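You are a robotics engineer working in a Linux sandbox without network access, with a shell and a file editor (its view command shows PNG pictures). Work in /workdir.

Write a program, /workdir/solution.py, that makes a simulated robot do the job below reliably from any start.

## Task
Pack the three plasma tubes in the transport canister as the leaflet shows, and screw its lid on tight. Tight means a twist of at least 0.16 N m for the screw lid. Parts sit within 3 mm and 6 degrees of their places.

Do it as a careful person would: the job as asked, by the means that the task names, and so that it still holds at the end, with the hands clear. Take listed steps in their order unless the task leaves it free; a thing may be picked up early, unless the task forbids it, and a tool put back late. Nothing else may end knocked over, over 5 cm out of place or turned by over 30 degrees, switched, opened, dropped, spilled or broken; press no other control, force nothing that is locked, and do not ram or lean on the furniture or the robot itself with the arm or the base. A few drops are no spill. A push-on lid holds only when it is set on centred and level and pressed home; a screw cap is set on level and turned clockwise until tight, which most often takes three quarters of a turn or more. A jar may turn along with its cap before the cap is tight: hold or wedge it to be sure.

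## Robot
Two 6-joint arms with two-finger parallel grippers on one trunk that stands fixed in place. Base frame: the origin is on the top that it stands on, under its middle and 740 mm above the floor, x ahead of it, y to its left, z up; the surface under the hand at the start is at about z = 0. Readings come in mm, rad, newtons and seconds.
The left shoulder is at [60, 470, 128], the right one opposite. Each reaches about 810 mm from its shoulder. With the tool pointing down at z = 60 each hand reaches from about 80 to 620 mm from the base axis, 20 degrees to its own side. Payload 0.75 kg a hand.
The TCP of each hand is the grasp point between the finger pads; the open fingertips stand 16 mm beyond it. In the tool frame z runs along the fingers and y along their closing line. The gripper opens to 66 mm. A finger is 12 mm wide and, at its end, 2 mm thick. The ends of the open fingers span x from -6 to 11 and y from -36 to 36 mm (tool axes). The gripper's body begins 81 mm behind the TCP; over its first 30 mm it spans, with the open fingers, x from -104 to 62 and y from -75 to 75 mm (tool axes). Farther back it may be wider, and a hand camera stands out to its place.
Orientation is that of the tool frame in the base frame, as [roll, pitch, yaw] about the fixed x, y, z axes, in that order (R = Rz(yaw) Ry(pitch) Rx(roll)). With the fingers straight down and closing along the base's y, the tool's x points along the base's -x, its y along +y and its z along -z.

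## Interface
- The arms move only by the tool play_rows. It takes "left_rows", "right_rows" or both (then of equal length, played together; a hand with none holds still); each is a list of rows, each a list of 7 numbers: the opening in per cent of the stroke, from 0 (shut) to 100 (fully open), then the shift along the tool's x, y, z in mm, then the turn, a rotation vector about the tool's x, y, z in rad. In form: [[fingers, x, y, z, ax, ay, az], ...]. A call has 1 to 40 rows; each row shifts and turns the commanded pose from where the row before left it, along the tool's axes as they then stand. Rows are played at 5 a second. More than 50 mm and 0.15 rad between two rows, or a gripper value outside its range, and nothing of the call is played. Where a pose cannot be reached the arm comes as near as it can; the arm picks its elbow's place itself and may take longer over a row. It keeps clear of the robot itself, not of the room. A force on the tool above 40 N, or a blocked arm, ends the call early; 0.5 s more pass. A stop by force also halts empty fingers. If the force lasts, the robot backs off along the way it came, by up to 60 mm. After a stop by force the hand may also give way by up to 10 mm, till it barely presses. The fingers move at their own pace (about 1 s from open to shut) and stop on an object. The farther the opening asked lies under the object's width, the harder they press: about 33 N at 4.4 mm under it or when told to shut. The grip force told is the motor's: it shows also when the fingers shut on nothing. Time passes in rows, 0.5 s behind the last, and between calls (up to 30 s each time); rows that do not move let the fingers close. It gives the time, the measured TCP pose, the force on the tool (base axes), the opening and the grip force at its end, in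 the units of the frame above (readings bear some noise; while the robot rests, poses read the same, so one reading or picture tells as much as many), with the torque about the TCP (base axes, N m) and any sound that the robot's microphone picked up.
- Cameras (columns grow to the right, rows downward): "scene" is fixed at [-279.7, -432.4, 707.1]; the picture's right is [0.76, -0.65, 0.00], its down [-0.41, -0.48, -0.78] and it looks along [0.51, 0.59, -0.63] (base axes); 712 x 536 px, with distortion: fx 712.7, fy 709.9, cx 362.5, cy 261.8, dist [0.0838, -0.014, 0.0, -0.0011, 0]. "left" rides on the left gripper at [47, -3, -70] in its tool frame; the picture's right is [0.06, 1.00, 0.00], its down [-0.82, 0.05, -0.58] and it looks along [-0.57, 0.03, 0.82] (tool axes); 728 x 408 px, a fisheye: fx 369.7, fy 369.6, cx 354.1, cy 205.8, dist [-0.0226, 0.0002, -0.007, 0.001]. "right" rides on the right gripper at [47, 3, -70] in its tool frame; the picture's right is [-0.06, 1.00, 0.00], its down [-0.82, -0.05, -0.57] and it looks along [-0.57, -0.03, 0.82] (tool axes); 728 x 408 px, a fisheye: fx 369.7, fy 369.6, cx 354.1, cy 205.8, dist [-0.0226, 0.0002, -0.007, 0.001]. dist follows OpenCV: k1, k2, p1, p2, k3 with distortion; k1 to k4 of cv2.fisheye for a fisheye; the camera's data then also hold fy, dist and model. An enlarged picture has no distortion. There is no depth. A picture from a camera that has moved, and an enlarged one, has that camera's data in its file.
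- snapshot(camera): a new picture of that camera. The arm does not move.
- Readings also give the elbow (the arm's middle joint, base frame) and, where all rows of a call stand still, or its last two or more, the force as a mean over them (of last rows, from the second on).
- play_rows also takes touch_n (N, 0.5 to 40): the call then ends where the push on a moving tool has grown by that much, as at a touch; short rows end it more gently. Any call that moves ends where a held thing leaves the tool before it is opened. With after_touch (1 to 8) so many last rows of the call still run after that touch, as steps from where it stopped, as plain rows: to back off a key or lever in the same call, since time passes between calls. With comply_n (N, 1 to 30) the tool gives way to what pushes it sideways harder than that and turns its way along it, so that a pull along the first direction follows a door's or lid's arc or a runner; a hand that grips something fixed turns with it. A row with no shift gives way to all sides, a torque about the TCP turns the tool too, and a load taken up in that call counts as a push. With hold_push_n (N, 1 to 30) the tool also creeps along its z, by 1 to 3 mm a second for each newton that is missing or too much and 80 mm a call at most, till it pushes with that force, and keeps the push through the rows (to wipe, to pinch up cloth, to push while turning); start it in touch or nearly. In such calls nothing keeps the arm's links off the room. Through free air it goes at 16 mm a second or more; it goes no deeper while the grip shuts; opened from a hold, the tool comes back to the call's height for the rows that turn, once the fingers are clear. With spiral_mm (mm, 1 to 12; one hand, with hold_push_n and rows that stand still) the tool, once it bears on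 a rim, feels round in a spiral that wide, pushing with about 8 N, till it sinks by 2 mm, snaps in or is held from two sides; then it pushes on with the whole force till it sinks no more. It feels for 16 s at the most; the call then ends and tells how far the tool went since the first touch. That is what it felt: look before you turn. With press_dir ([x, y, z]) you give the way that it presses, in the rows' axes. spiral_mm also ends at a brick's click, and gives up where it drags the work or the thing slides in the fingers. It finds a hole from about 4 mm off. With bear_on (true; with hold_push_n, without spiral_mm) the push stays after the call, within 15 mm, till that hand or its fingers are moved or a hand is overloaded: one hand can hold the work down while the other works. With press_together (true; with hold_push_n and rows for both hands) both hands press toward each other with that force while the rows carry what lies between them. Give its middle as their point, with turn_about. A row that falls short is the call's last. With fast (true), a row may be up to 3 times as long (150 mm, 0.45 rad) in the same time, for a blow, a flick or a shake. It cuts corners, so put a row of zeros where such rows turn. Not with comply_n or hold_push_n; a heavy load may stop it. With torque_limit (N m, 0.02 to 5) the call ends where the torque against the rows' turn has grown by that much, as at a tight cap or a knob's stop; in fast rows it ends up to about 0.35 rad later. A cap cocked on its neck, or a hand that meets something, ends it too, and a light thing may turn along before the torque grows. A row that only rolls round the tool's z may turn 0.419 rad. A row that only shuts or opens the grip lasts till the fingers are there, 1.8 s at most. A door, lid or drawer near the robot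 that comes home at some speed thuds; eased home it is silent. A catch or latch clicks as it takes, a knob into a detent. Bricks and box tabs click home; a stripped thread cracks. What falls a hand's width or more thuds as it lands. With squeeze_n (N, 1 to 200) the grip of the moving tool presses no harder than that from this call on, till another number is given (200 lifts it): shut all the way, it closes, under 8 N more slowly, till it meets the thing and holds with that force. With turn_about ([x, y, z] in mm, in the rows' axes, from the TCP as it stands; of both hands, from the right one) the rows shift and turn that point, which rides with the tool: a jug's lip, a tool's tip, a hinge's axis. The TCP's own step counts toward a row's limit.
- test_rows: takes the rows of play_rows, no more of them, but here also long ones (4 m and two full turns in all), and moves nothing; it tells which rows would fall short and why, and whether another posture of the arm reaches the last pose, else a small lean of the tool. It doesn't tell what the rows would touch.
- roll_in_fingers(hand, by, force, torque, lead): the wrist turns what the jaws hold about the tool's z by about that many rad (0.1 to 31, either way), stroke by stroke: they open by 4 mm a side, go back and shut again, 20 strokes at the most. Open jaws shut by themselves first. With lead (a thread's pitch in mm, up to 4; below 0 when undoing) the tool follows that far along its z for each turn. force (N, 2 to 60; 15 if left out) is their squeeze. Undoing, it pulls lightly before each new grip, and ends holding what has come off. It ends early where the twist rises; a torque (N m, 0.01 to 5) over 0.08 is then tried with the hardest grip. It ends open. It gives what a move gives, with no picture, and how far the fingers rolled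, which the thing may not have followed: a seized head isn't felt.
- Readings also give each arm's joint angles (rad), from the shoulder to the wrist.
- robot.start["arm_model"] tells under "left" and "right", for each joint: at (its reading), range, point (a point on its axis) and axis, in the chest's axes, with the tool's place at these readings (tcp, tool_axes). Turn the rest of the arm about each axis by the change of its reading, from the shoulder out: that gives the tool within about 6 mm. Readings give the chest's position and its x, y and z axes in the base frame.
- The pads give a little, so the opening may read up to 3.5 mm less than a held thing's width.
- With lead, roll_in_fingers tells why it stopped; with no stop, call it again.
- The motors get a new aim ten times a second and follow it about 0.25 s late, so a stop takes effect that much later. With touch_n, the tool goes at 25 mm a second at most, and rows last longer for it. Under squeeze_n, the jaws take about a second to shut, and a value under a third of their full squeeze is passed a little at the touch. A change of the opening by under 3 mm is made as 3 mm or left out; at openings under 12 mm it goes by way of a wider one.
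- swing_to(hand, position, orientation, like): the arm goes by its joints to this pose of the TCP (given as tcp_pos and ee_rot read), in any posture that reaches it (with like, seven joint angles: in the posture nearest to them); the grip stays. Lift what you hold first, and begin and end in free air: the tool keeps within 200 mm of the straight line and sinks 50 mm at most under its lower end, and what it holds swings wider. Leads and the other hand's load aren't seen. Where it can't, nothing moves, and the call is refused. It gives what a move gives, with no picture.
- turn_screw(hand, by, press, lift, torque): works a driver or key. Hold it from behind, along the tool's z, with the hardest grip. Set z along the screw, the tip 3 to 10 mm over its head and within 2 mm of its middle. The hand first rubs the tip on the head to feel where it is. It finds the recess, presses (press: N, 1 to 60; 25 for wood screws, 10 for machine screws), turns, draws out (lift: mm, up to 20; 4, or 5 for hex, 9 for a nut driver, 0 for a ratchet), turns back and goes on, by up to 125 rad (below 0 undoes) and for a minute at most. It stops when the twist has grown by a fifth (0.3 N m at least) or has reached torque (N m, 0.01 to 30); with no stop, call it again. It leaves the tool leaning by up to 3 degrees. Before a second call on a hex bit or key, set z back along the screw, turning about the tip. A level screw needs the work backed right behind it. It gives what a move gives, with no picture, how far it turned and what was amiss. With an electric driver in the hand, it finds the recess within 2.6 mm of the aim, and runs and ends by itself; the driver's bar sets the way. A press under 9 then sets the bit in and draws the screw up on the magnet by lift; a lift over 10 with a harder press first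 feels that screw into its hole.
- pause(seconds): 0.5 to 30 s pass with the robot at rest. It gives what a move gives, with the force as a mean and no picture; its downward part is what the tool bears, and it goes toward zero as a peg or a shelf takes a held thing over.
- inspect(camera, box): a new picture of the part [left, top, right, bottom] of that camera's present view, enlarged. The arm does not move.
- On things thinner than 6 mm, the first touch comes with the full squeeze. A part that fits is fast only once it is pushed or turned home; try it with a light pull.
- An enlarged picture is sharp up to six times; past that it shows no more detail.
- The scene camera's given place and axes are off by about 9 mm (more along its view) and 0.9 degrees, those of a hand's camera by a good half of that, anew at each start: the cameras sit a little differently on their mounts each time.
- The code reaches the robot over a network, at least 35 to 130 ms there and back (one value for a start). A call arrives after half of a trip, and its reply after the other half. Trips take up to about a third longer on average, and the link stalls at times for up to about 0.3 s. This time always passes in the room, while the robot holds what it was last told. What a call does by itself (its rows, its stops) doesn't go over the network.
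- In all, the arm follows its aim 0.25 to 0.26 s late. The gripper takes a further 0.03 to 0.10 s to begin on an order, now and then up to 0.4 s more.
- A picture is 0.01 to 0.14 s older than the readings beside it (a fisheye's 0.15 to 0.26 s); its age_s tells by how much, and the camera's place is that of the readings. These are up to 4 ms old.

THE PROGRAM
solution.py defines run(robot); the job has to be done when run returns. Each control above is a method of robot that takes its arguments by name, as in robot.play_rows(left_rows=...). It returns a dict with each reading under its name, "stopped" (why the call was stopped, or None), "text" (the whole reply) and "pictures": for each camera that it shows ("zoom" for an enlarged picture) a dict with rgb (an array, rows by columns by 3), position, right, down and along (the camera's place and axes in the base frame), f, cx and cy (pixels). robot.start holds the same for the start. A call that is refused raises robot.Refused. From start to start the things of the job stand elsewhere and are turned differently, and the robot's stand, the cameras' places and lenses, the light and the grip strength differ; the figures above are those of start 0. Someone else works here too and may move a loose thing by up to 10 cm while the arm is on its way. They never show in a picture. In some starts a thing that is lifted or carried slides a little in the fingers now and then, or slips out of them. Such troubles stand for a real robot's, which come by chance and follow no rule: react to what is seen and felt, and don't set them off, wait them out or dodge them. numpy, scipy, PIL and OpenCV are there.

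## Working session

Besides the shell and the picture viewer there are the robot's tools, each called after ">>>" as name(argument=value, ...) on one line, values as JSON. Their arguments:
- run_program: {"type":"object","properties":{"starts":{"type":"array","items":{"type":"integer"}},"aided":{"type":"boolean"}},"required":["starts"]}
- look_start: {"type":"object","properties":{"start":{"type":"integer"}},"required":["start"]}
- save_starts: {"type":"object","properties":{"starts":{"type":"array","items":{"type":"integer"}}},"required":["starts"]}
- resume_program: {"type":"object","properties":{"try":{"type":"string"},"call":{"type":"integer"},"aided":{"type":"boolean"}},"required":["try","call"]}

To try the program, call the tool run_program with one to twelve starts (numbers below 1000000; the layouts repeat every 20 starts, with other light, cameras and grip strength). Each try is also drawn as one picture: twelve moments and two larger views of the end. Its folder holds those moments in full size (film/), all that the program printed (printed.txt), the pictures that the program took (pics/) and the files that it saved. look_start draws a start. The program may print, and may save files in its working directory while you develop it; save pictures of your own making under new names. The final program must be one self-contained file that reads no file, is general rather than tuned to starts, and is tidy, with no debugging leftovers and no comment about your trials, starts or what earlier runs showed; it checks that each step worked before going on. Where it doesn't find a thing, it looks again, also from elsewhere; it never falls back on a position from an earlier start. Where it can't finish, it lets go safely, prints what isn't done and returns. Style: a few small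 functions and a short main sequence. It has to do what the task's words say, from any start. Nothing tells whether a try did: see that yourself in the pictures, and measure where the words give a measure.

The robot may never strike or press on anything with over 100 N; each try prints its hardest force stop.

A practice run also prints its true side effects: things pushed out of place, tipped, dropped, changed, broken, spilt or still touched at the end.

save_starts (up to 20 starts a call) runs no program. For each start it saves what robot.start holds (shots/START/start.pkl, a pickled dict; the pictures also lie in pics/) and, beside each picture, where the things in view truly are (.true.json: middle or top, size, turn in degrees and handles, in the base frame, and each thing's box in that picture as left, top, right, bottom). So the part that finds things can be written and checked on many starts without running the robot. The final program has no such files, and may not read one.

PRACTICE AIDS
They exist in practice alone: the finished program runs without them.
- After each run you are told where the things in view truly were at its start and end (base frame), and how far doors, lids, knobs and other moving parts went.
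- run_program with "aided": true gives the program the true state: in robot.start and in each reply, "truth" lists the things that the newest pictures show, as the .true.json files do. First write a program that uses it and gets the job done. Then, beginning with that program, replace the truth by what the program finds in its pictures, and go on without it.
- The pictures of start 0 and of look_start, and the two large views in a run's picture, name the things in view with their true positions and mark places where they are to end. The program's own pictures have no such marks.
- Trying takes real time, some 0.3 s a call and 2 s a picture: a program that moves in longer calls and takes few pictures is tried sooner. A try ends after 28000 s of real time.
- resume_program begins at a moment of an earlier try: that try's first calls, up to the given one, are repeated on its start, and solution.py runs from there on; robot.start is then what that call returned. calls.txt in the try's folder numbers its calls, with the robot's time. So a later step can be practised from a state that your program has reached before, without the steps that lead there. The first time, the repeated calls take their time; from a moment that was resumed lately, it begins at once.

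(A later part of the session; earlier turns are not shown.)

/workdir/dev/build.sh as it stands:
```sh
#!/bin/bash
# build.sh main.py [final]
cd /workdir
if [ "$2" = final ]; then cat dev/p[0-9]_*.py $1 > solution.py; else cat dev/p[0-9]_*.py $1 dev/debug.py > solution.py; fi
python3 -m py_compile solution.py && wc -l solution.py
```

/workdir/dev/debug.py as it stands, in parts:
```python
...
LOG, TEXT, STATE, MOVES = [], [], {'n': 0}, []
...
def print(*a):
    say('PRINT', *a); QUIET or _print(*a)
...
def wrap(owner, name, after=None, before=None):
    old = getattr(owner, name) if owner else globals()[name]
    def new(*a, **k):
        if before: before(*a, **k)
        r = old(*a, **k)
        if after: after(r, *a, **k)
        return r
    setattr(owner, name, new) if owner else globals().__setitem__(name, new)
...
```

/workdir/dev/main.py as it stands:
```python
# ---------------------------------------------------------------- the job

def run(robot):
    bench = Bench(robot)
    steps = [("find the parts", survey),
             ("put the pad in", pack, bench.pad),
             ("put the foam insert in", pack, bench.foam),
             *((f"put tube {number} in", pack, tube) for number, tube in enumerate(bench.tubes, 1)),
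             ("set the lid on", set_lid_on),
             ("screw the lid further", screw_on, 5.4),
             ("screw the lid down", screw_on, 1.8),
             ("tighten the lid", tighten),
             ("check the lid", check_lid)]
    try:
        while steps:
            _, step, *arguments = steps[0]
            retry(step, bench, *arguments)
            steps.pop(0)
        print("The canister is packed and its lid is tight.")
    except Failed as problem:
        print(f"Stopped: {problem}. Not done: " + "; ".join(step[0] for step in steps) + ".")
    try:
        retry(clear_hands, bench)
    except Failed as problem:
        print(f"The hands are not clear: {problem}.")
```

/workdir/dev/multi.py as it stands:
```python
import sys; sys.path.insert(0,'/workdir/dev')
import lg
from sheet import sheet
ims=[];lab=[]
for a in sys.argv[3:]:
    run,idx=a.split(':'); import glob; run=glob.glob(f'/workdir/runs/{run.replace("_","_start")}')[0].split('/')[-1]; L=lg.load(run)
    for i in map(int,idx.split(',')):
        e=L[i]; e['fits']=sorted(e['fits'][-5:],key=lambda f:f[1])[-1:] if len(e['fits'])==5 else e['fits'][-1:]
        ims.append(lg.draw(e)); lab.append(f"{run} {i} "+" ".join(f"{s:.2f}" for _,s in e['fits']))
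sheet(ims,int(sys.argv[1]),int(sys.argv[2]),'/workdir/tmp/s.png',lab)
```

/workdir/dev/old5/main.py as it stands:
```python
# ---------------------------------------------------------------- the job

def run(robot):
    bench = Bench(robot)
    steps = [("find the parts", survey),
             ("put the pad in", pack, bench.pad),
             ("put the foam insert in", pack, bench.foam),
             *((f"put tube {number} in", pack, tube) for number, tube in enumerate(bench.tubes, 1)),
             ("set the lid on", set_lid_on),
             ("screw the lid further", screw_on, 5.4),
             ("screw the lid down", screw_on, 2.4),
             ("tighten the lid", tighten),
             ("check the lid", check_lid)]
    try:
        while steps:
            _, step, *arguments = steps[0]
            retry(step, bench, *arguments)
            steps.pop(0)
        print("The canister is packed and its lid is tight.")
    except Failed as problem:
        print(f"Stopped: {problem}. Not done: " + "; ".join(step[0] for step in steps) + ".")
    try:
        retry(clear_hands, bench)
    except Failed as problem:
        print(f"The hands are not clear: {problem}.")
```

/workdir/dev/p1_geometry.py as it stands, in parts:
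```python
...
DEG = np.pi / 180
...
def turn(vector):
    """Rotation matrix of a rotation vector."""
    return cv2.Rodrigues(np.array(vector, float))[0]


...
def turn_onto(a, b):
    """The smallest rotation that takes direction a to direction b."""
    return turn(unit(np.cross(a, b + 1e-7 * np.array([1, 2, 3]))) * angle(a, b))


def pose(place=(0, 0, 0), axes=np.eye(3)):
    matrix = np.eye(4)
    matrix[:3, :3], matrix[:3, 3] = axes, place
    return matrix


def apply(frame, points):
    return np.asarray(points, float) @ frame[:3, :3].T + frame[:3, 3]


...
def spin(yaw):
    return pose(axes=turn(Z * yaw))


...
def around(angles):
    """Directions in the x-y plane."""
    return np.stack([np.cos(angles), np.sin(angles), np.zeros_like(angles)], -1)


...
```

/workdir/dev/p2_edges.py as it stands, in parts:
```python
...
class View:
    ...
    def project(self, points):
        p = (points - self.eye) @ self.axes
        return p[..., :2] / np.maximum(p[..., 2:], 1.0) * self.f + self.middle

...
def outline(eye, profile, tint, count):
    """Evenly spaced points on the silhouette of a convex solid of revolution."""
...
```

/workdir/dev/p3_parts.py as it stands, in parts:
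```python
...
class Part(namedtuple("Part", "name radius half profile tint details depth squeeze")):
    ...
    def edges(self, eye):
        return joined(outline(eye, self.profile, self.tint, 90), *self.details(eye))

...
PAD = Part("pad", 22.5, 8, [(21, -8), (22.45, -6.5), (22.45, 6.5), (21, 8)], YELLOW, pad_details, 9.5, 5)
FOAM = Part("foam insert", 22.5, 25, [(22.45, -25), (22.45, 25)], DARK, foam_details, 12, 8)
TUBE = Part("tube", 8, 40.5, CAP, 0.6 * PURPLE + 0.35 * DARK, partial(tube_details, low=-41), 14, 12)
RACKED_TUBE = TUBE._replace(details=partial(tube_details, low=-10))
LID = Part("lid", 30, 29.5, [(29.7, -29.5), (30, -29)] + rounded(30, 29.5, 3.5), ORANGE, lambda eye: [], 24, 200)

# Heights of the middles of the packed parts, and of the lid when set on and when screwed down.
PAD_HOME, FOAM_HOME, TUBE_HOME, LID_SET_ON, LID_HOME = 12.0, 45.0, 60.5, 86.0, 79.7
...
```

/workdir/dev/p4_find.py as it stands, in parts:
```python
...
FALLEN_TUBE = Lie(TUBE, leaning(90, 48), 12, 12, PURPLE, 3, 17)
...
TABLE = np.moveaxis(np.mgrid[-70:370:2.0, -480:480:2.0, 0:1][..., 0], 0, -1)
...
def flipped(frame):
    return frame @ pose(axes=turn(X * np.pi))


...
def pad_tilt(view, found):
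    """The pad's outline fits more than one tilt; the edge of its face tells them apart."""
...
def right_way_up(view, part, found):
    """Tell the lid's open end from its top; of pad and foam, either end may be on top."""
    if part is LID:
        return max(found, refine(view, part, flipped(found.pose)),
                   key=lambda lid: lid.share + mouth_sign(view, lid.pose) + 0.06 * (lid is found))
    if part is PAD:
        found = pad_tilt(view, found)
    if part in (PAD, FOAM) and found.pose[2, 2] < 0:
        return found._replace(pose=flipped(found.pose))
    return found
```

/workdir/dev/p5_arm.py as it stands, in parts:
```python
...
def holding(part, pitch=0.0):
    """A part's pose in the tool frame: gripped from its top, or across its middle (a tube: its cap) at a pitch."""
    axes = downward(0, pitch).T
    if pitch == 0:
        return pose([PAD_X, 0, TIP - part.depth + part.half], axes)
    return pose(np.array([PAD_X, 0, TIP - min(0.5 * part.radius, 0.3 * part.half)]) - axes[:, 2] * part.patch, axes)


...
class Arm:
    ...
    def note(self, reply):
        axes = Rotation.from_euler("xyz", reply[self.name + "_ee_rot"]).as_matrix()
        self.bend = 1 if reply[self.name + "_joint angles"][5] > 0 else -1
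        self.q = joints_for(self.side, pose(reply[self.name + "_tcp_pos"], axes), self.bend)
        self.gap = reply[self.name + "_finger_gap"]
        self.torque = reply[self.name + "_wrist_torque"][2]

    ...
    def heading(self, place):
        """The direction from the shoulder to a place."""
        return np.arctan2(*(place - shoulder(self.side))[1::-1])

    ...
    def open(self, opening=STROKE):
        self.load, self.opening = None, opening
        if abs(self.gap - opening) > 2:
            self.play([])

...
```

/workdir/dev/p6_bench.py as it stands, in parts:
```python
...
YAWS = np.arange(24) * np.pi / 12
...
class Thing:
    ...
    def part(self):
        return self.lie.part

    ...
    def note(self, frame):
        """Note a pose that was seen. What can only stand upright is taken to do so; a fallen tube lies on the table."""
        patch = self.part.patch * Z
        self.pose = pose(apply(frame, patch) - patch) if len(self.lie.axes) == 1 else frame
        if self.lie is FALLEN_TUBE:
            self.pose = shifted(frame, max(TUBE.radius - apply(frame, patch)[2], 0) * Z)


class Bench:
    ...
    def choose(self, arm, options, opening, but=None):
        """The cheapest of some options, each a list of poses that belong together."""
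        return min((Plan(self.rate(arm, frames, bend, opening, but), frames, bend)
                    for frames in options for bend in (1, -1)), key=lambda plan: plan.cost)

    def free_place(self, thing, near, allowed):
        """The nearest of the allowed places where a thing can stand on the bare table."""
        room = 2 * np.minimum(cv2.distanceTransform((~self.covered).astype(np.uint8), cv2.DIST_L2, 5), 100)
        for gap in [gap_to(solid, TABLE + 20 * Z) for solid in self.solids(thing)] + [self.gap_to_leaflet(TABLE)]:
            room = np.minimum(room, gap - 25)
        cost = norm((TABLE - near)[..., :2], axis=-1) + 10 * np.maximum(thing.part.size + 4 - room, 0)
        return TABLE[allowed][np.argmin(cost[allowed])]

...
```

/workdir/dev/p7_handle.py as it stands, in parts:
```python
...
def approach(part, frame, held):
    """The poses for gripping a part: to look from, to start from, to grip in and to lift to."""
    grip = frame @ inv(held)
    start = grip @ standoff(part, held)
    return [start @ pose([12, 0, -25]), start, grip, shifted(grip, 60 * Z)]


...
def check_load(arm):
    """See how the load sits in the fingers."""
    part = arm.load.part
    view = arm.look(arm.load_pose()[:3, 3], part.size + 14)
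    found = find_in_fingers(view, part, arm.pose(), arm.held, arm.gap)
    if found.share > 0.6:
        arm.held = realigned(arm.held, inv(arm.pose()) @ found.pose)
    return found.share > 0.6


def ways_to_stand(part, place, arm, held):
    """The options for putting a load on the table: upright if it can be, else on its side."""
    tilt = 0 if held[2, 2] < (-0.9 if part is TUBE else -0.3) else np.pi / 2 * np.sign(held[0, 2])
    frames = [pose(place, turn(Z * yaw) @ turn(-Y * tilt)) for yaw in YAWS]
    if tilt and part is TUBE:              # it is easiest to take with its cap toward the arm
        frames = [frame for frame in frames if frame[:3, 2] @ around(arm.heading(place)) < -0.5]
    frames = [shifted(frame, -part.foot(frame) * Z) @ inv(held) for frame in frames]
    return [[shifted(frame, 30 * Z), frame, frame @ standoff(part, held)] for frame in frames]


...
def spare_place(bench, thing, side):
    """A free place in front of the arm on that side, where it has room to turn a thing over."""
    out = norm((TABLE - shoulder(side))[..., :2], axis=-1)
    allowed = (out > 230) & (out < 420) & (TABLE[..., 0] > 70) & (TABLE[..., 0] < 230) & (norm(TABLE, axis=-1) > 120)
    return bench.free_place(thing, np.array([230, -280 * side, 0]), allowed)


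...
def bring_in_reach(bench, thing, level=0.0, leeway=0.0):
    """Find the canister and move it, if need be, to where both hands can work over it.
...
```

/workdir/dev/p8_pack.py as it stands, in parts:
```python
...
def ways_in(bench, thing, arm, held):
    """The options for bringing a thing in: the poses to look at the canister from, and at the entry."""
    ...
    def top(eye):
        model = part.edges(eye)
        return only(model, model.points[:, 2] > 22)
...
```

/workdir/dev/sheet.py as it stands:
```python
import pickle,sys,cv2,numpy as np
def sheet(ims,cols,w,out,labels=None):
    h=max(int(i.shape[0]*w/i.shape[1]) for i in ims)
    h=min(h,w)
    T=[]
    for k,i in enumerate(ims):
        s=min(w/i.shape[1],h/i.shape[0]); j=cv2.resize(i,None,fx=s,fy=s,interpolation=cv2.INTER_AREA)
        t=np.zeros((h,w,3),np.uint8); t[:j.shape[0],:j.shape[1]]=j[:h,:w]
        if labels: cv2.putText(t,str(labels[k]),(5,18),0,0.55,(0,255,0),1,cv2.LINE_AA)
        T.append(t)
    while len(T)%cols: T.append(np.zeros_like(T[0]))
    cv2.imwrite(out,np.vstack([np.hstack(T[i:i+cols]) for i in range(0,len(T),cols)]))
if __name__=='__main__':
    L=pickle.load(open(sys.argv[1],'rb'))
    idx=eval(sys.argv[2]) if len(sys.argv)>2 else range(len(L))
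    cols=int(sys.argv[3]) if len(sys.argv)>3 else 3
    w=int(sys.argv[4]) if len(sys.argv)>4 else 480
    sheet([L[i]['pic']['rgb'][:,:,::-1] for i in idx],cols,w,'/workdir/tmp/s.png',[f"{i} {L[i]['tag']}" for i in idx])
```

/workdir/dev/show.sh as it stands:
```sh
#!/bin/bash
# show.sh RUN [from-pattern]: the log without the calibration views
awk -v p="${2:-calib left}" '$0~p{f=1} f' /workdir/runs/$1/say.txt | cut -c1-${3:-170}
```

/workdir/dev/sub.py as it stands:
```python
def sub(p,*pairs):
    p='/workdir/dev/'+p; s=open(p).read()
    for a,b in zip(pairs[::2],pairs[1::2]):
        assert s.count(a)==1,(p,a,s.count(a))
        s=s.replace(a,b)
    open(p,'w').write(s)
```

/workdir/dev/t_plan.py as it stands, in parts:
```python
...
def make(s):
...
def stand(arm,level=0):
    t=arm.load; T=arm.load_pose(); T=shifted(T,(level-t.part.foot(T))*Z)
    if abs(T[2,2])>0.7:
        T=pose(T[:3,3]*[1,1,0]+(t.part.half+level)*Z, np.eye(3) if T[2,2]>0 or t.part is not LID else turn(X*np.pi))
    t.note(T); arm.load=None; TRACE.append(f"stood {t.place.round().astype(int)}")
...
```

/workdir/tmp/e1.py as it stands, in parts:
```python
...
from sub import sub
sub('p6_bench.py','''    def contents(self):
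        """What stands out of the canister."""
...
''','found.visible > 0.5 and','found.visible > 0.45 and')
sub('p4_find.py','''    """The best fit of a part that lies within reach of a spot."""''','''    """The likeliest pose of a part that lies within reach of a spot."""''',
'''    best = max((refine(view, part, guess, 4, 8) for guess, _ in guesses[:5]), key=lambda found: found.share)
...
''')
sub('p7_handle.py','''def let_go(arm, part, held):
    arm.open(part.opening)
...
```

```bash
cd /workdir; cat > dev/t_map.py <<'EOF'
import sys; sys.argv, args = sys.argv[:1], sys.argv[1:]
exec(open('/workdir/dev/t_plan.py').read().split("if __name__")[0])
s=int(args[0]); b=make(s); bring_in_reach(b,b.canister)
for o in b.pad,b.foam: o.pose=None; b.packed.append(o)
t=b.tubes[0]; t.lie=FALLEN_TUBE
for arm in b.left,b.right:
  for p in spare_place(b,t,arm.side),np.array([250,-180*arm.side,0]):
    print(arm.name,p,'heading',round(np.degrees(arm.heading(p))))
    for pitch in 45,60,-45,-60:
        row=[]
        for rel in range(-180,180,15):
            t.note(pose(p+8*Z,turn_onto(Z,around(np.array(arm.heading(p)+rel*DEG*arm.side)))))
            held=holding(TUBE,pitch*DEG)
            c=b.choose(arm,[approach(TUBE,t.pose@spin(y),held) for y in YAWS],TUBE.opening,t).cost
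            row.append('  . ' if c==np.inf else f'{c:4.1f}')
        print(f'{pitch:4d}',''.join(row),'in',round(b.choose(arm,ways_in(b,t,arm,held),16,b.canister).cost,1))
print('    ',''.join(f'{r:4d}' for r in range(-180,180,15)))
EOF
python3 dev/t_map.py 9 > tmp/a.txt & python3 dev/t_map.py 1 > tmp/b.txt; wait; cat tmp/a.txt tmp/b.txt
```

```text
left [228. 312.   0.] heading -43
  45   .   .   .   .  2.7 1.4 1.4 1.7 3.5  .   .   .   .   .   .   .  4.0  .  3.2 3.0 1.9  .   .   .  in 0.3
  60   .   .   .   .  1.7 1.2 1.2 1.6 3.4  .   .   .   .   .   .  4.2 1.4 1.9 1.3 1.2 1.3 6.0  .   .  in 0.4
 -45   .   .   .   .  2.4 0.8 0.8 0.9 2.6  .   .   .   .   .   .   .  5.7  .   .   .  5.2  .   .   .  in 0.3
 -60   .   .   .   .  1.5 0.8 0.8 1.0 2.8  .   .   .   .   .   .  4.2 1.6  .  1.8 1.8 1.3  .   .   .  in 0.3
left [250 180   0] heading -57
  45   .   .   .   .   .   .   .   .   .   .   .   .   .   .   .   .  3.7  .   .   .   .   .   .  2.3 in 0.3
  60   .   .  5.5  .   .   .   .   .   .   .   .   .   .   .  7.0 1.8 2.0  .   .   .   .   .   .  2.6 in 0.4
 -45   .  3.4  .   .   .   .   .   .   .   .   .   .   .   .   .   .   .   .   .   .   .   .   .  3.2 in 0.3
 -60   .   .  4.9  .   .   .   .   .   .   .   .   .   .   .   .   .  4.6  .   .   .   .   .   .  2.8 in 0.3
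right [ 228. -312.    0.] heading 43
  45   .   .   .   .  2.7 1.4 1.4 1.4 1.6 1.8  .   .   .   .  2.5 4.7 5.4  .   .   .   .   .   .   .  in 0.2
  60   .   .   .   .  1.7 1.1 1.1 1.2 1.3 1.5 2.0  .   .   .  1.6 4.5 2.3 1.1 5.4 8.0 1.8 5.9  .   .  in 0.2
 -45   .   .   .   .  2.4 0.8 0.7 0.7 0.7 0.8 1.0 1.4  .   .  2.5 4.3 5.4  .   .   .   .   .   .   .  in 0.3
 -60   .   .   .   .  1.5 0.8 0.7 0.7 0.7 0.7 0.7 1.0 3.9 1.2 0.8 4.2 2.5 1.2  .   .   .   .   .   .  in 0.4
right [ 250 -180    0] heading 57
  45   .   .  4.8 4.6 4.6 1.7 4.9  .   .   .   .   .   .   .   .   .   .   .   .   .   .   .   .   .  in 0.2
  60   .   .  5.0 4.6 4.6 1.6 2.5 5.7  .   .   .   .   .  3.2 1.8 8.1 8.5 4.5 4.9 4.5 5.1  .   .  5.4 in 0.2
 -45   .  6.2 4.5 4.3 4.3 1.2 4.4  .   .   .   .   .   .   .   .   .   .   .   .   .   .   .   .   .  in 0.3
 -60   .   .  4.9 4.4 4.4 1.2 3.8 4.4  .   .   .   .   .  3.1 1.3  .   .  4.6 5.6 5.2  .   .   .  6.5 in 0.4
     -180-165-150-135-120-105 -90 -75 -60 -45 -30 -15   0  15  30  45  60  75  90 105 120 135 150 165
left [194.  94.   0.] heading -70
  45   .   .   .   .   .   .   .   .   .   .   .   .   .   .   .   .   .   .   .   .   .   .   .   .  in 0.3
  60   .   .   .   .  5.4  .   .   .   .   .   .   .   .   .   .   .   .  4.6  .  2.4 1.8 1.8  .   .  in 0.3
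 -45   .   .   .   .   .   .   .   .   .   .   .   .   .   .   .   .   .   .   .   .   .   .   .   .  in 0.3
 -60   .   .   .   .   .   .   .   .   .   .   .   .  5.8  .  6.3  .   .   .   .  2.2 1.9 2.8  .   .  in 0.4
left [250 180   0] heading -57
  45   .   .  5.4 5.4  .   .   .   .   .   .   .   .   .   .   .   .  8.9 6.4  .   .   .   .   .   .  in 0.3
  60   .   .  5.6 4.2  .   .   .   .   .   .   .   .   .   .   .  6.1 5.0 6.5  .   .   .   .   .   .  in 0.3
 -45   .  6.5 5.1 6.6  .   .   .   .   .   .   .   .   .   .   .   .   .  6.2  .   .   .   .   .   .  in 0.3
 -60   .   .  5.5 4.6  .   .   .   .   .   .   .   .   .   .   .  7.3 9.2 6.2  .   .   .   .   .   .  in 0.4
right [ 228. -280.    0.] heading 49
  45   .   .   .  3.4 1.4 1.4 1.4 1.6 2.1  .   .   .   .   .   .  4.8 4.1  .   .   .   .   .   .   .  in 0.3
  60   .   .  1.8 1.4 1.3 1.2 1.3 1.4 2.0  .   .   .   .   .   .  2.3 3.7  .   .   .   .   .   .   .  in 0.3
 -45   .   .   .  3.4 1.0 0.9 0.9 0.9 1.4  .   .   .   .   .   .  5.2 4.0  .   .   .   .   .   .   .  in 0.3
 -60   .   .   .  1.1 0.9 0.9 0.9 1.0 1.5  .   .   .   .   .   .  1.8 2.9  .   .   .   .   .   .   .  in 0.4
right [ 250 -180    0] heading 57
  45   .   .  2.8 4.0  .   .   .   .   .   .   .   .   .   .   .   .   .   .  3.5 6.7  .   .   .   .  in 0.3
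  60   .   .  2.9 3.8  .   .   .   .   .   .   .   .   .   .   .  5.3 2.3 1.7 1.4 5.4 2.3  .   .   .  in 0.3
 -45   .   .  2.4 3.8  .   .   .   .   .   .   .   .   .   .   .   .   .   .   .  6.7  .   .   .   .  in 0.3
 -60   .   .  2.8 3.9  .   .   .   .   .   .   .   .   .   .   .  5.0  .   .  1.3 6.2 3.3  .   .   .  in 0.4
     -180-165-150-135-120-105 -90 -75 -60 -45 -30 -15   0  15  30  45  60  75  90 105 120 135 150 165
```

```bash
cd /workdir/dev && python3 - <<'EOF'
from sub import sub
sub('p7_handle.py','''    tilt = 0 if held[2, 2] < (-0.9 if part is TUBE else -0.3) else np.pi / 2 * np.sign(held[0, 2])
    frames = [pose(place, turn(Z * yaw) @ turn(-Y * tilt)) for yaw in YAWS]
    if tilt and part is TUBE:              # it is easiest to take with its cap toward the arm
        frames = [frame for frame in frames if frame[:3, 2] @ around(arm.heading(place)) < -0.5]
''','''    held = flipped(held) if part in REVERSIBLE and held[2, 2] > 0 else held
    tilt = 0 if held[2, 2] < (-0.9 if part is TUBE else -0.3) else np.pi / 2 * np.sign(held[0, 2])
    frames = [pose(place, turn(Z * yaw) @ turn(-Y * tilt)) for yaw in YAWS]
    if tilt and part is TUBE:              # it is easiest to take when it lies across, with its cap outward
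        frames = [frame for frame in frames if frame[:3, 2] @ around(arm.heading(place) - arm.side * np.pi / 2) > 0.9]
''')
sub('p4_find.py','''    """Tell the lid's open end from its top; of pad and foam, either end may be on top."""
''','''    """Tell the lid's open end from its top, and the pad's tilt from others with the same outline."""
''','''    if part is PAD:
        found = pad_tilt(view, found)
    if part in (PAD, FOAM) and found.pose[2, 2] < 0:
        return found._replace(pose=flipped(found.pose))
    return found
''','''    return pad_tilt(view, found) if part is PAD else found
''')
sub('p3_parts.py','''ORANGE, lambda eye: [], 24, 200)
''','''ORANGE, lambda eye: [], 24, 200)
REVERSIBLE = PAD, FOAM                     # either end may be on top
''')
sub('p6_bench.py','''        patch = self.part.patch * Z
        self.pose =''','''        patch = self.part.patch * Z
        frame = flipped(frame) if self.part in REVERSIBLE and frame[2, 2] < -0.3 else frame
        self.pose =''')
EOF
cd /workdir; sed -i 's/np.eye(3) if T\[2,2\]>0 or t.part is not LID else turn(X\*np.pi))/np.eye(3) if T[2,2]>0 else turn(X*np.pi))/' dev/t_plan.py; (timeout 560 python3 dev/t_drop.py 3 foam,tube 1 3 11 16 > tmp/a.txt 2>&1 & timeout 560 python3 dev/t_drop.py 3 foam,tube 6 9 14 19 > tmp/b.txt 2>&1; wait); cat tmp/a.txt tmp/b.txt | cut -c1-330
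```

```text
1 tube [ 71 101   8] [-0.6 -0.8] gaps 36 stand 37 leaf 164 the tube does not stay upright  l p120 c5.6 go c1.4 stood [194  94   8]  l p120 c4.6 go c0.8 stood [194  94   8]  l p120 c4.6 go c0.8 stood [194  94   8]  l p120 c4.6 go c0.8 stood [194  94   8]
1 tube [158  91   8] [0.6 0.8] gaps 36 stand 96 leaf 89 the tube does not stay upright  l p120 c5.8 go c0.9 stood [194  94   8]  l p120 c4.8 go c0.9 stood [194  94   8]  l p120 c4.8 go c0.9 stood [194  94   8]  l p120 c4.8 go c0.9 stood [194  94   8]
3 tube [165 -56   8] [-0.5 -0.8] gaps 27 stand 115 leaf 78 no hand gets at the tube 
16 tube [109  57   8] [-1.   0.2] gaps 21 stand 44 leaf 123 no hand gets at the tube 
{'foam': (12, 12), 'tube': (8, 12)}
6 tube [ 74 -79   8] [ 0.2 -1. ] gaps 27 stand 25 leaf 160 the tube does not stay upright  r p90 c4.0 go c0.5 stood [ 174 -142    8]  r p120 c5.6 go c0.8 stood [ 174 -142    8]  r p120 c4.6 go c0.8 stood [ 174 -142    8]  r p120 c4.6 go c0.8 stood [ 174 -142    8]
19 tube [86 44  8] [-0.4 -0.9] gaps 25 stand 16 leaf 140 no hand gets at the tube 
{'foam': (12, 12), 'tube': (10, 12)}
```

```bash
cd /workdir/dev && python3 - <<'EOF'
from sub import sub
sub('p7_handle.py','''(TABLE[..., 0] > 70) & (TABLE[..., 0] < 230) & (norm(TABLE, axis=-1) > 120)
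    return bench.free_place(thing, np.array([230, -280 * side, 0]), allowed)''','''(TABLE[..., 0] > 100) & (TABLE[..., 0] < 300)
    return bench.free_place(thing, np.array([230, -300 * side, 0]), allowed)''')
EOF
cd /workdir; (timeout 560 python3 dev/t_drop.py 3 foam,tube 1 3 11 16 > tmp/a.txt 2>&1 & timeout 560 python3 dev/t_drop.py 3 foam,tube 6 9 14 19 > tmp/b.txt 2>&1; wait); cat tmp/a.txt tmp/b.txt | cut -c1-330;  (timeout 500 python3 dev/t_plan.py 0 4 8 13 > tmp/a.txt 2>&1 & timeout 500 python3 dev/t_plan.py 14 15 18 > tmp/b.txt 2>&1; wait); cat tmp/a.txt tmp/b.txt | sed 's/tube l p[0-9]* [0-9.]* in [0-9.]* | //g' | cut -c1-330
```

```text
3 tube [165 -56   8] [-0.5 -0.8] gaps 27 stand 115 leaf 78 no hand gets at the tube 
16 tube [109  57   8] [-1.   0.2] gaps 21 stand 44 leaf 123 no hand gets at the tube 
{'foam': (12, 12), 'tube': (10, 12)}
19 tube [86 44  8] [-0.4 -0.9] gaps 25 stand 16 leaf 140 no hand gets at the tube 
{'foam': (12, 12), 'tube': (11, 12)}
0 pad l p0 2.1 in 0.1 | foam l p0 0.3 in 0.2 | lid r p120 4.3 go 0.5 stood [ 230 -300   30] lid r p45 2.0 go 0.4 stood [ 230 -300   30] lid r p0 1.1 in 0.5 | tight 0.7 0.2
4 pad l p15 1.5 go 0.7 stood [258 352   8] pad l p0 2.1 in 0.1 | foam l p0 0.4 in 0.1 | lid r p0 1.2 in 0.9 | tight 0.9 0.2
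8 pad l p0 2.4 in 0.2 | foam l p0 0.4 in 0.1 | lid r p60 5.0 go 0.5 stood [ 244 -310   30] lid r p0 1.0 in 0.5 | tight 0.6 0.2
13 cani l p0 0.1 stood [164  32  31] pad l p45 3.3 go 0.6 stood [298 312   8] pad l p0 1.5 in 0.1 | foam l p0 0.4 in 0.2 | lid r p0 1.2 in 0.8 | tight 0.6 0.3
14 cani l p0 0.1 stood [154  34  31] pad l p0 1.7 in 0.1 | foam l p0 1.6 in 0.1 | lid r p15 1.1 go 0.2 stood [ 230 -300   30] lid r p0 1.5 in 1.0 | tight 1.1 0.2
15 pad l p0 1.7 in 0.1 | foam l p0 0.3 in 0.1 | lid r p120 3.5 go 0.1 stood [ 230 -300   30] lid r p30 1.7 go 0.4 stood [ 230 -300   30] lid r p0 1.2 in 0.8 | tight 1.2 0.1
18 cani l p0 0.1 stood [144  36  31] pad l p45 4.5 go 0.9 stood [250 270   8] pad l p0 2.0 in 0.1 | foam l p0 0.3 in 0.1 | lid r p0 1.1 in 0.8 | tight 1.0 0.2
```

View /workdir/start0/pics/000_scene.png

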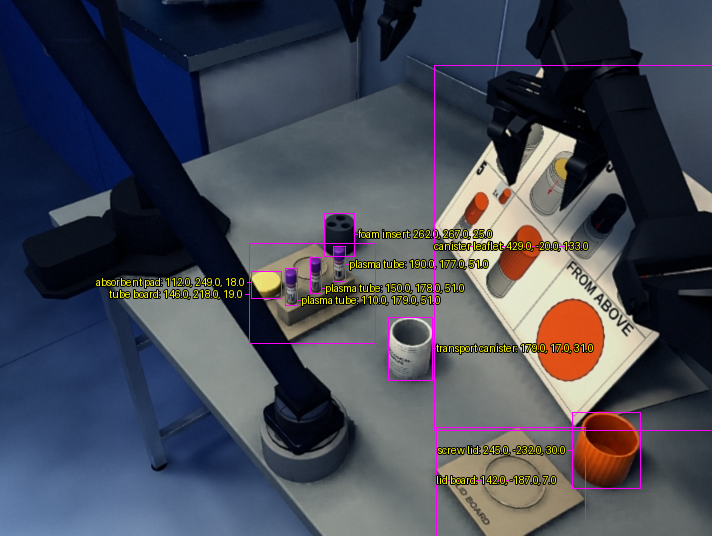

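```bash
cd /workdir; cat dev/main_moved.py; dev/build.sh dev/main_moved.py
```

```text
def shove(bench):
    seed = int(abs(bench.left.robot.start['left_tcp_pos'][0]) * 10)
    rng = np.random.default_rng(seed)
    lid, held = bench.lid, holding(LID)
    bench.find([lid]); old = lid.pose.copy()
    near = lid.place + 90 * around(np.array(rng.choice([-1, 1]) * np.pi / 2 + rng.uniform(-0.9, 0.9)))
    ok = ~in_reach(TABLE, -15) & (norm((TABLE - lid.place)[..., :2], axis=-1) < 100) & (TABLE[..., 0] > 70) & (TABLE[..., 0] < 250)
    goal = pose(bench.free_place(lid, near, ok) + LID_HOME * Z)
    options = [approach(LID, lid.pose @ spin(yaw), held) + [goal @ spin(yaw) @ inv(held)] for yaw in YAWS]
    plan, arm = min([(bench.choose(arm, options, STROKE, lid), arm) for arm in bench.arms(1)], key=lambda pair: pair[0].cost)
    take(bench, arm, lid, held, plan)
    arm.move(shifted(plan.frames[-1], 18 * Z), 10)
    stand(arm, LID_HOME - LID.half)
    print('shoved from', old[:3, 3].round(), 'to', lid.place.round())
    bench.park(arm)
    lid.pose = old


def run(robot):
    bench = Bench(robot)
    for step, *a in (survey,), (set_lid_on,), (screw_on, 5.4), (screw_on, 1.8), (shove,), (tighten,), (check_lid,), (clear_hands,):
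        retry(step, bench, *a, times=5)
1796 solution.py
```

>>> run_program(starts=[0,15,5,10], aided=true)

```text
start 0: the program ran to its end; ended at 653 s after 302 calls; force stops 0; side effects: none; picture: runs/050_start0/film.png
truly, at the start (base frame, mm): transport canister middle [179.0, 17.0, 31.0], turned -112.0 degrees; absorbent pad middle [112.0, 249.0, 18.0], turned -91.0 degrees; foam insert middle [262.0, 267.0, 25.0], turned 132.0 degrees; plasma tube middle [110.0, 179.0, 51.0], turned -91.0 degrees; plasma tube middle [150.0, 178.0, 51.0], turned -91.0 degrees; plasma tube middle [190.0, 177.0, 51.0], turned -91.0 degrees; screw lid middle [245.0, -232.0, 30.0], turned 177.0 degrees; canister leaflet middle [429.0, -20.0, 133.0], turned -111.0 degrees; lid board middle [142.0, -187.0, 7.0], turned -99.0 degrees; tube board middle [146.0, 218.0, 19.0], turned -91.0 degrees
truly, at the end (base frame, mm): transport canister middle [171.0, -25.0, 31.0], turned -129.0 degrees; absorbent pad middle [112.0, 249.0, 18.0], turned -91.0 degrees; foam insert middle [262.0, 267.0, 25.0], turned 132.0 degrees; plasma tube middle [110.0, 179.0, 51.0], turned -91.0 degrees; plasma tube middle [150.0, 178.0, 51.0], turned -91.0 degrees; plasma tube middle [190.0, 177.0, 51.0], turned -91.0 degrees; screw lid middle [171.0, -25.0, 80.0], turned 125.0 degrees; tube board middle [146.0, 218.0, 19.0], turned -91.0 degrees; lid board middle [142.0, -187.0, 7.0], turned -99.0 degrees
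the lid is not where it was; trying again
shoved from [177.  15.  76.] to [188. -73.  82.]
the lid is not where it was; trying again
The lid has taken a twist of 0.37 N m.

start 15: the program ran to its end; ended at 540 s after 254 calls; force stops 0; side effects: none; picture: runs/050_start15/film.png
truly, at the start (base frame, mm): transport canister middle [143.0, -28.0, 31.0], turned -81.0 degrees; absorbent pad middle [67.0, 139.0, 15.0], turned 108.0 degrees; foam insert middle [229.0, 290.0, 32.0], turned 111.0 degrees; plasma tube middle [128.0, 165.0, 51.0], turned -92.0 degrees; plasma tube middle [168.0, 164.0, 51.0], turned -92.0 degrees; plasma tube middle [208.0, 162.0, 51.0], turned -92.0 degrees; screw lid middle [247.0, -176.0, 30.0], turned 94.0 degrees; canister leaflet middle [438.0, -18.0, 133.0], turned -80.0 degrees; lid board middle [151.0, -171.0, 7.0], turned -88.0 degrees; tube board middle [164.0, 204.0, 19.0], turned -92.0 degrees
truly, at the end (base frame, mm): transport canister middle [119.0, 40.0, 31.0], turned -98.0 degrees; absorbent pad middle [67.0, 139.0, 15.0], turned 108.0 degrees; foam insert middle [229.0, 290.0, 32.0], turned 111.0 degrees; plasma tube middle [128.0, 165.0, 51.0], turned -92.0 degrees; plasma tube middle [168.0, 164.0, 51.0], turned -92.0 degrees; plasma tube middle [208.0, 162.0, 51.0], turned -92.0 degrees; screw lid middle [119.0, 40.0, 80.0], turned -116.0 degrees; tube board middle [164.0, 204.0, 19.0], turned -92.0 degrees; lid board middle [151.0, -171.0, 7.0], turned -88.0 degrees
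shoved from [137. -30.  78.] to [122.  69.  80.]
the lid is not where it was; trying again
The lid has taken a twist of 0.38 N m.

start 5: the program ran to its end; ended at 495 s after 235 calls; force stops 0; side effects: none; picture: runs/050_start5/film.png
truly, at the start (base frame, mm): transport canister middle [112.0, -29.0, 31.0], turned -83.0 degrees; absorbent pad middle [55.0, 135.0, 15.0], turned 136.0 degrees; foam insert middle [173.0, 279.0, 25.0], turned 34.0 degrees; plasma tube middle [112.0, 108.0, 51.0], turned -96.0 degrees; plasma tube middle [151.0, 104.0, 51.0], turned -96.0 degrees; plasma tube middle [191.0, 100.0, 51.0], turned -96.0 degrees; screw lid middle [78.0, -293.0, 37.0], turned -110.0 degrees; canister leaflet middle [380.0, 60.0, 133.0], turned -91.0 degrees; tube board middle [151.0, 144.0, 19.0], turned -96.0 degrees; lid board middle [29.0, -246.0, 7.0], turned -81.0 degrees
truly, at the end (base frame, mm): transport canister middle [115.0, -38.0, 31.0], turned -102.0 degrees; absorbent pad middle [55.0, 135.0, 15.0], turned 136.0 degrees; foam insert middle [173.0, 279.0, 25.0], turned 34.0 degrees; plasma tube middle [112.0, 108.0, 51.0], turned -96.0 degrees; plasma tube middle [151.0, 104.0, 51.0], turned -96.0 degrees; plasma tube middle [191.0, 100.0, 51.0], turned -96.0 degrees; screw lid middle [115.0, -38.0, 80.0], turned -3.0 degrees; lid board middle [29.0, -246.0, 7.0], turned -81.0 degrees; tube board middle [151.0, 144.0, 19.0], turned -96.0 degrees; canister leaflet middle [380.0, 60.0, 133.0], turned -91.0 degrees
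shoved from [111. -32.  78.] to [  77. -113.   79.]
the lid is not where it was; trying again
The lid has taken a twist of 0.37 N m.

start 10: the program ran to its end; ended at 543 s after 248 calls; force stops 0; side effects: none; picture: runs/050_start10/film.png
truly, at the start (base frame, mm): transport canister middle [184.0, 6.0, 31.0], turned -82.0 degrees; absorbent pad middle [77.0, 278.0, 18.0], turned 103.0 degrees; foam insert middle [258.0, 293.0, 25.0], turned 90.0 degrees; plasma tube middle [113.0, 170.0, 51.0], turned -90.0 degrees; plasma tube middle [153.0, 170.0, 51.0], turned -90.0 degrees; plasma tube middle [193.0, 170.0, 51.0], turned -90.0 degrees; screw lid middle [173.0, -202.0, 36.0], turned 42.0 degrees; canister leaflet middle [401.0, -25.0, 133.0], turned -96.0 degrees; lid board middle [98.0, -176.0, 7.0], turned -75.0 degrees; tube board middle [148.0, 210.0, 19.0], turned -90.0 degrees
truly, at the end (base frame, mm): transport canister middle [169.0, -24.0, 31.0], turned -106.0 degrees; absorbent pad middle [77.0, 278.0, 18.0], turned 103.0 degrees; foam insert middle [258.0, 293.0, 25.0], turned 90.0 degrees; plasma tube middle [113.0, 170.0, 51.0], turned -90.0 degrees; plasma tube middle [153.0, 170.0, 51.0], turned -90.0 degrees; plasma tube middle [193.0, 170.0, 51.0], turned -90.0 degrees; screw lid middle [169.0, -24.0, 80.0], turned -159.0 degrees; tube board middle [148.0, 210.0, 19.0], turned -90.0 degrees; lid board middle [98.0, -176.0, 7.0], turned -75.0 degrees; canister leaflet middle [401.0, -25.0, 133.0], turned -96.0 degrees
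shoved from [190.  -5.  78.] to [192. -88.  79.]
the lid is not where it was; trying again
The lid has taken a twist of 0.37 N m.
```

```bash
cd /workdir; dev/show.sh 050_start0 "STEP set_lid_on" 170 | head -24; dev/show.sh 050_start15 "STEP set_lid_on" 170 | head -16
```

```text
[80 p33 t174] STEP set_lid_on
[83 p34 t183]   see lid [ 251.  -215.8   26.5] ax[-0.05 -0.02  1.  ] 0.06 1.00 FLIP T[229.0, -321.0, 30.0] t180 y177.0
[83 p34 t183] PRINT the lid is not where it was; trying again
[88 p36 t195]   see lid [ 227.  -322.5   29.2] ax[ 0.01  0.   -1.  ] 0.99 1.00 FLIP T[229.0, -321.0, 30.0] t180 y177.0
[92 p37 t206]   see lid [ 226.3 -322.    27.7] ax[-0.01  0.01 -1.  ] 0.83 1.00  T[229.0, -321.0, 30.0] t180 y177.0
[99 p37 t219]   gripped right lid gap 58.60 cost 4.04 bend 1 off [0.08 0.7  1.97] q [0.13 0.15 2.4  0.7  1.2  0.54]
[104 p38 t233]   load [ 6.9 -0.1  4.7] ax[-0.71 -0.01  0.7 ] 0.93 0.80 gap 58.60
[111 p38 t247]   stood
[116 p39 t260]   see lid [ 232.4 -304.4   30.1] ax[-0.49  0.87  0.01] 0.99 1.00  T[234.0, -301.0, 30.0] t90 y30.0
[121 p39 t270]   gripped right lid gap 58.60 cost 1.93 bend 1 off [ 2.29 -0.77  0.09] q [ 1.33  0.18  2.35 -0.7   1.21 -0.14]
[126 p40 t284]   load [5.8 0.  5.2] ax[-0.7   0.01 -0.71] 0.65 0.73 gap 58.60
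[132 p40 t296]   stood
[137 p41 t305]   see lid [ 236.2 -301.1   29. ] ax[-0.01  0.    1.  ] 0.96 1.00  T[238.0, -299.0, 30.0] t0 y93.0
[140 p41 t312]   gripped right lid gap 58.60 cost 0.75 bend 1 off [ 0.5  -0.42  1.24] q [ 0.78 -0.18  2.41  0.01  0.9  -2.3 ]
[144 p42 t320]   load [ 3.3 -0.1 21.7] ax[ 0.  0. -1.] 0.82 0.80 gap 58.60
[145 p43 t320]   see canister [180.5  16.2  29.3] ax[-0.01  0.    1.  ] 0.95 1.00  T[179.0, 17.0, 31.0] t0 y-112.0
[162 p43 t359] STEP screw_on
[166 p44 t371]   see lid [178.2  15.9  82.2] ax[-0.01 -0.    1.  ] 0.98 1.00  T[178.0, 18.0, 83.0] t0 y-171.0
[171 p44 t380]   gripped right lid gap 58.90 cost 0.72 bend 1 off [-0.54  0.32  0.18] q [ 1.34  0.53  1.22  0.02  1.37 -2.56]
[176 p44 t397] STEP screw_on
[179 p45 t405]   see lid [177.   16.3  79.9] ax[-0.01  0.01  1.  ] 0.98 1.00  T[177.0, 18.0, 80.0] t0 y-119.0
[185 p45 t417]   gripped right lid gap 58.60 cost 0.40 bend 1 off [-0.57  0.61 -2.35] q [ 1.34  0.56  1.19  0.02  1.38 -0.87]
[189 p45 t426] STEP shove
[192 p46 t429]   see lid [175.5  16.2  79. ] ax[ 0. -0.  1.] 0.97 1.00  T[175.0, 18.0, 80.0] t0 y139.0
[82 p33 t164] STEP set_lid_on
[86 p34 t176]   see lid [ 241.9 -177.2   30.1] ax[1.   0.06 0.  ] 0.99 1.00  T[247.0, -176.0, 30.0] t90 y94.0
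[90 p34 t184]   gripped right lid gap 58.70 cost 8.13 bend 1 off [-0.43 -0.38  1.13] q [0.71 0.34 1.92 0.56 1.21 0.33]
[95 p35 t197]   load [ 4.3 -0.1  7.6] ax[-0.86 -0.01 -0.51] 0.92 0.81 gap 58.70
[102 p35 t210]   stood
[107 p36 t220]   see lid [ 231.7 -300.    29.2] ax[-0.  0.  1.] 0.97 1.00  T[237.0, -298.0, 30.0] t0 y-153.0
[114 p36 t232]   gripped right lid gap 58.70 cost 0.70 bend 1 off [-0.05  0.49 -0.84] q [ 0.8  -0.18  2.41  0.01  0.89 -2.32]
[118 p37 t240]   load [ 3.9 -0.2 20.1] ax[-0.  0. -1.] 0.84 0.77 gap 58.70
[119 p38 t240]   see canister [139.1 -27.5  29.1] ax[-0.01 -0.    1.  ] 0.97 1.00  T[143.0, -28.0, 31.0] t0 y-81.0
[129 p38 t266] STEP screw_on
[133 p39 t278]   see lid [138.7 -27.8  83.1] ax[-0.01 -0.01  1.  ] 0.96 1.00  T[142.0, -27.0, 83.0] t0 y-54.0
[138 p39 t287]   gripped right lid gap 59.00 cost 0.64 bend 1 off [ 0.67 -1.88 -2.02] q [ 1.4   0.35  1.51  0.02  1.26 -2.57]
[143 p39 t303] STEP screw_on
[147 p40 t313]   see lid [137.5 -30.1  80.1] ax[-0.01  0.01  1.  ] 0.97 1.00  T[141.0, -28.0, 81.0] t0 y-2.0
[152 p40 t322]   gripped right lid gap 58.70 cost 0.39 bend 1 off [ 0.38 -0.14 -0.27] q [ 1.4   0.37  1.5   0.03  1.26 -0.87]
[156 p40 t331] STEP shove
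```

```bash
cd /workdir; python3 dev/multi.py 4 400 050_0:37,40,42 050_15:37; grep -h "  load" runs/04[569]*/say.txt | grep "gap 58" | sed 's/.*\] \([01]\.[0-9]*\) \([01]\.[0-9]*\) gap.*/\1/' | sort | uniq -c | tr '\n' ' '
```

```text
      1 0.46       1 0.53       2 0.65       1 0.70       1 0.72       2 0.73       3 0.76       1 0.77       1 0.78       1 0.79       1 0.80       2 0.81       1 0.82       1 0.83       1 0.85       1 0.86       1 0.89       1 0.90       2 0.93       4 0.94       1 0.95       1 0.97       1 0.98       1 1.00 
```

View /workdir/tmp/s.png

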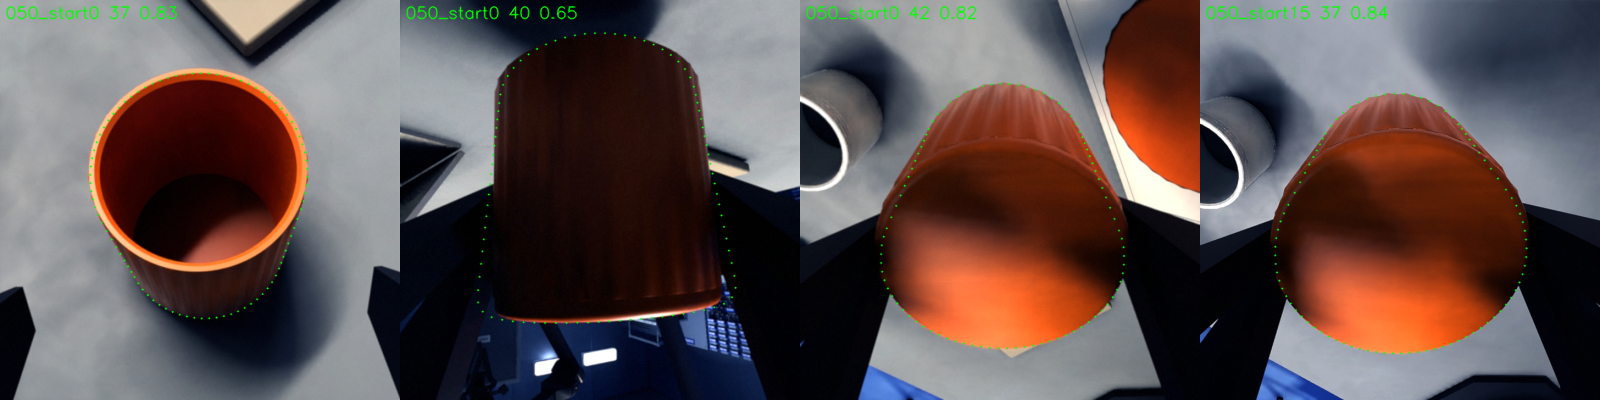

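```bash
cd /workdir; cat >> dev/debug.py <<'EOF'
def _inf(r, view, part, *a):
    STATE['fit'] = r; view.entry['fits'].append((view.project(apply(r.pose, part.edges(apply(inv(r.pose), view.eye)).points)).astype(np.float32), r.share))
wrap(None, 'find_in_fingers', _inf)
EOF
dev/build.sh dev/main.py; mkdir -p dev/old6; cp dev/p[1-8]_*.py dev/main.py dev/old6/
```

```text
1802 solution.py
```

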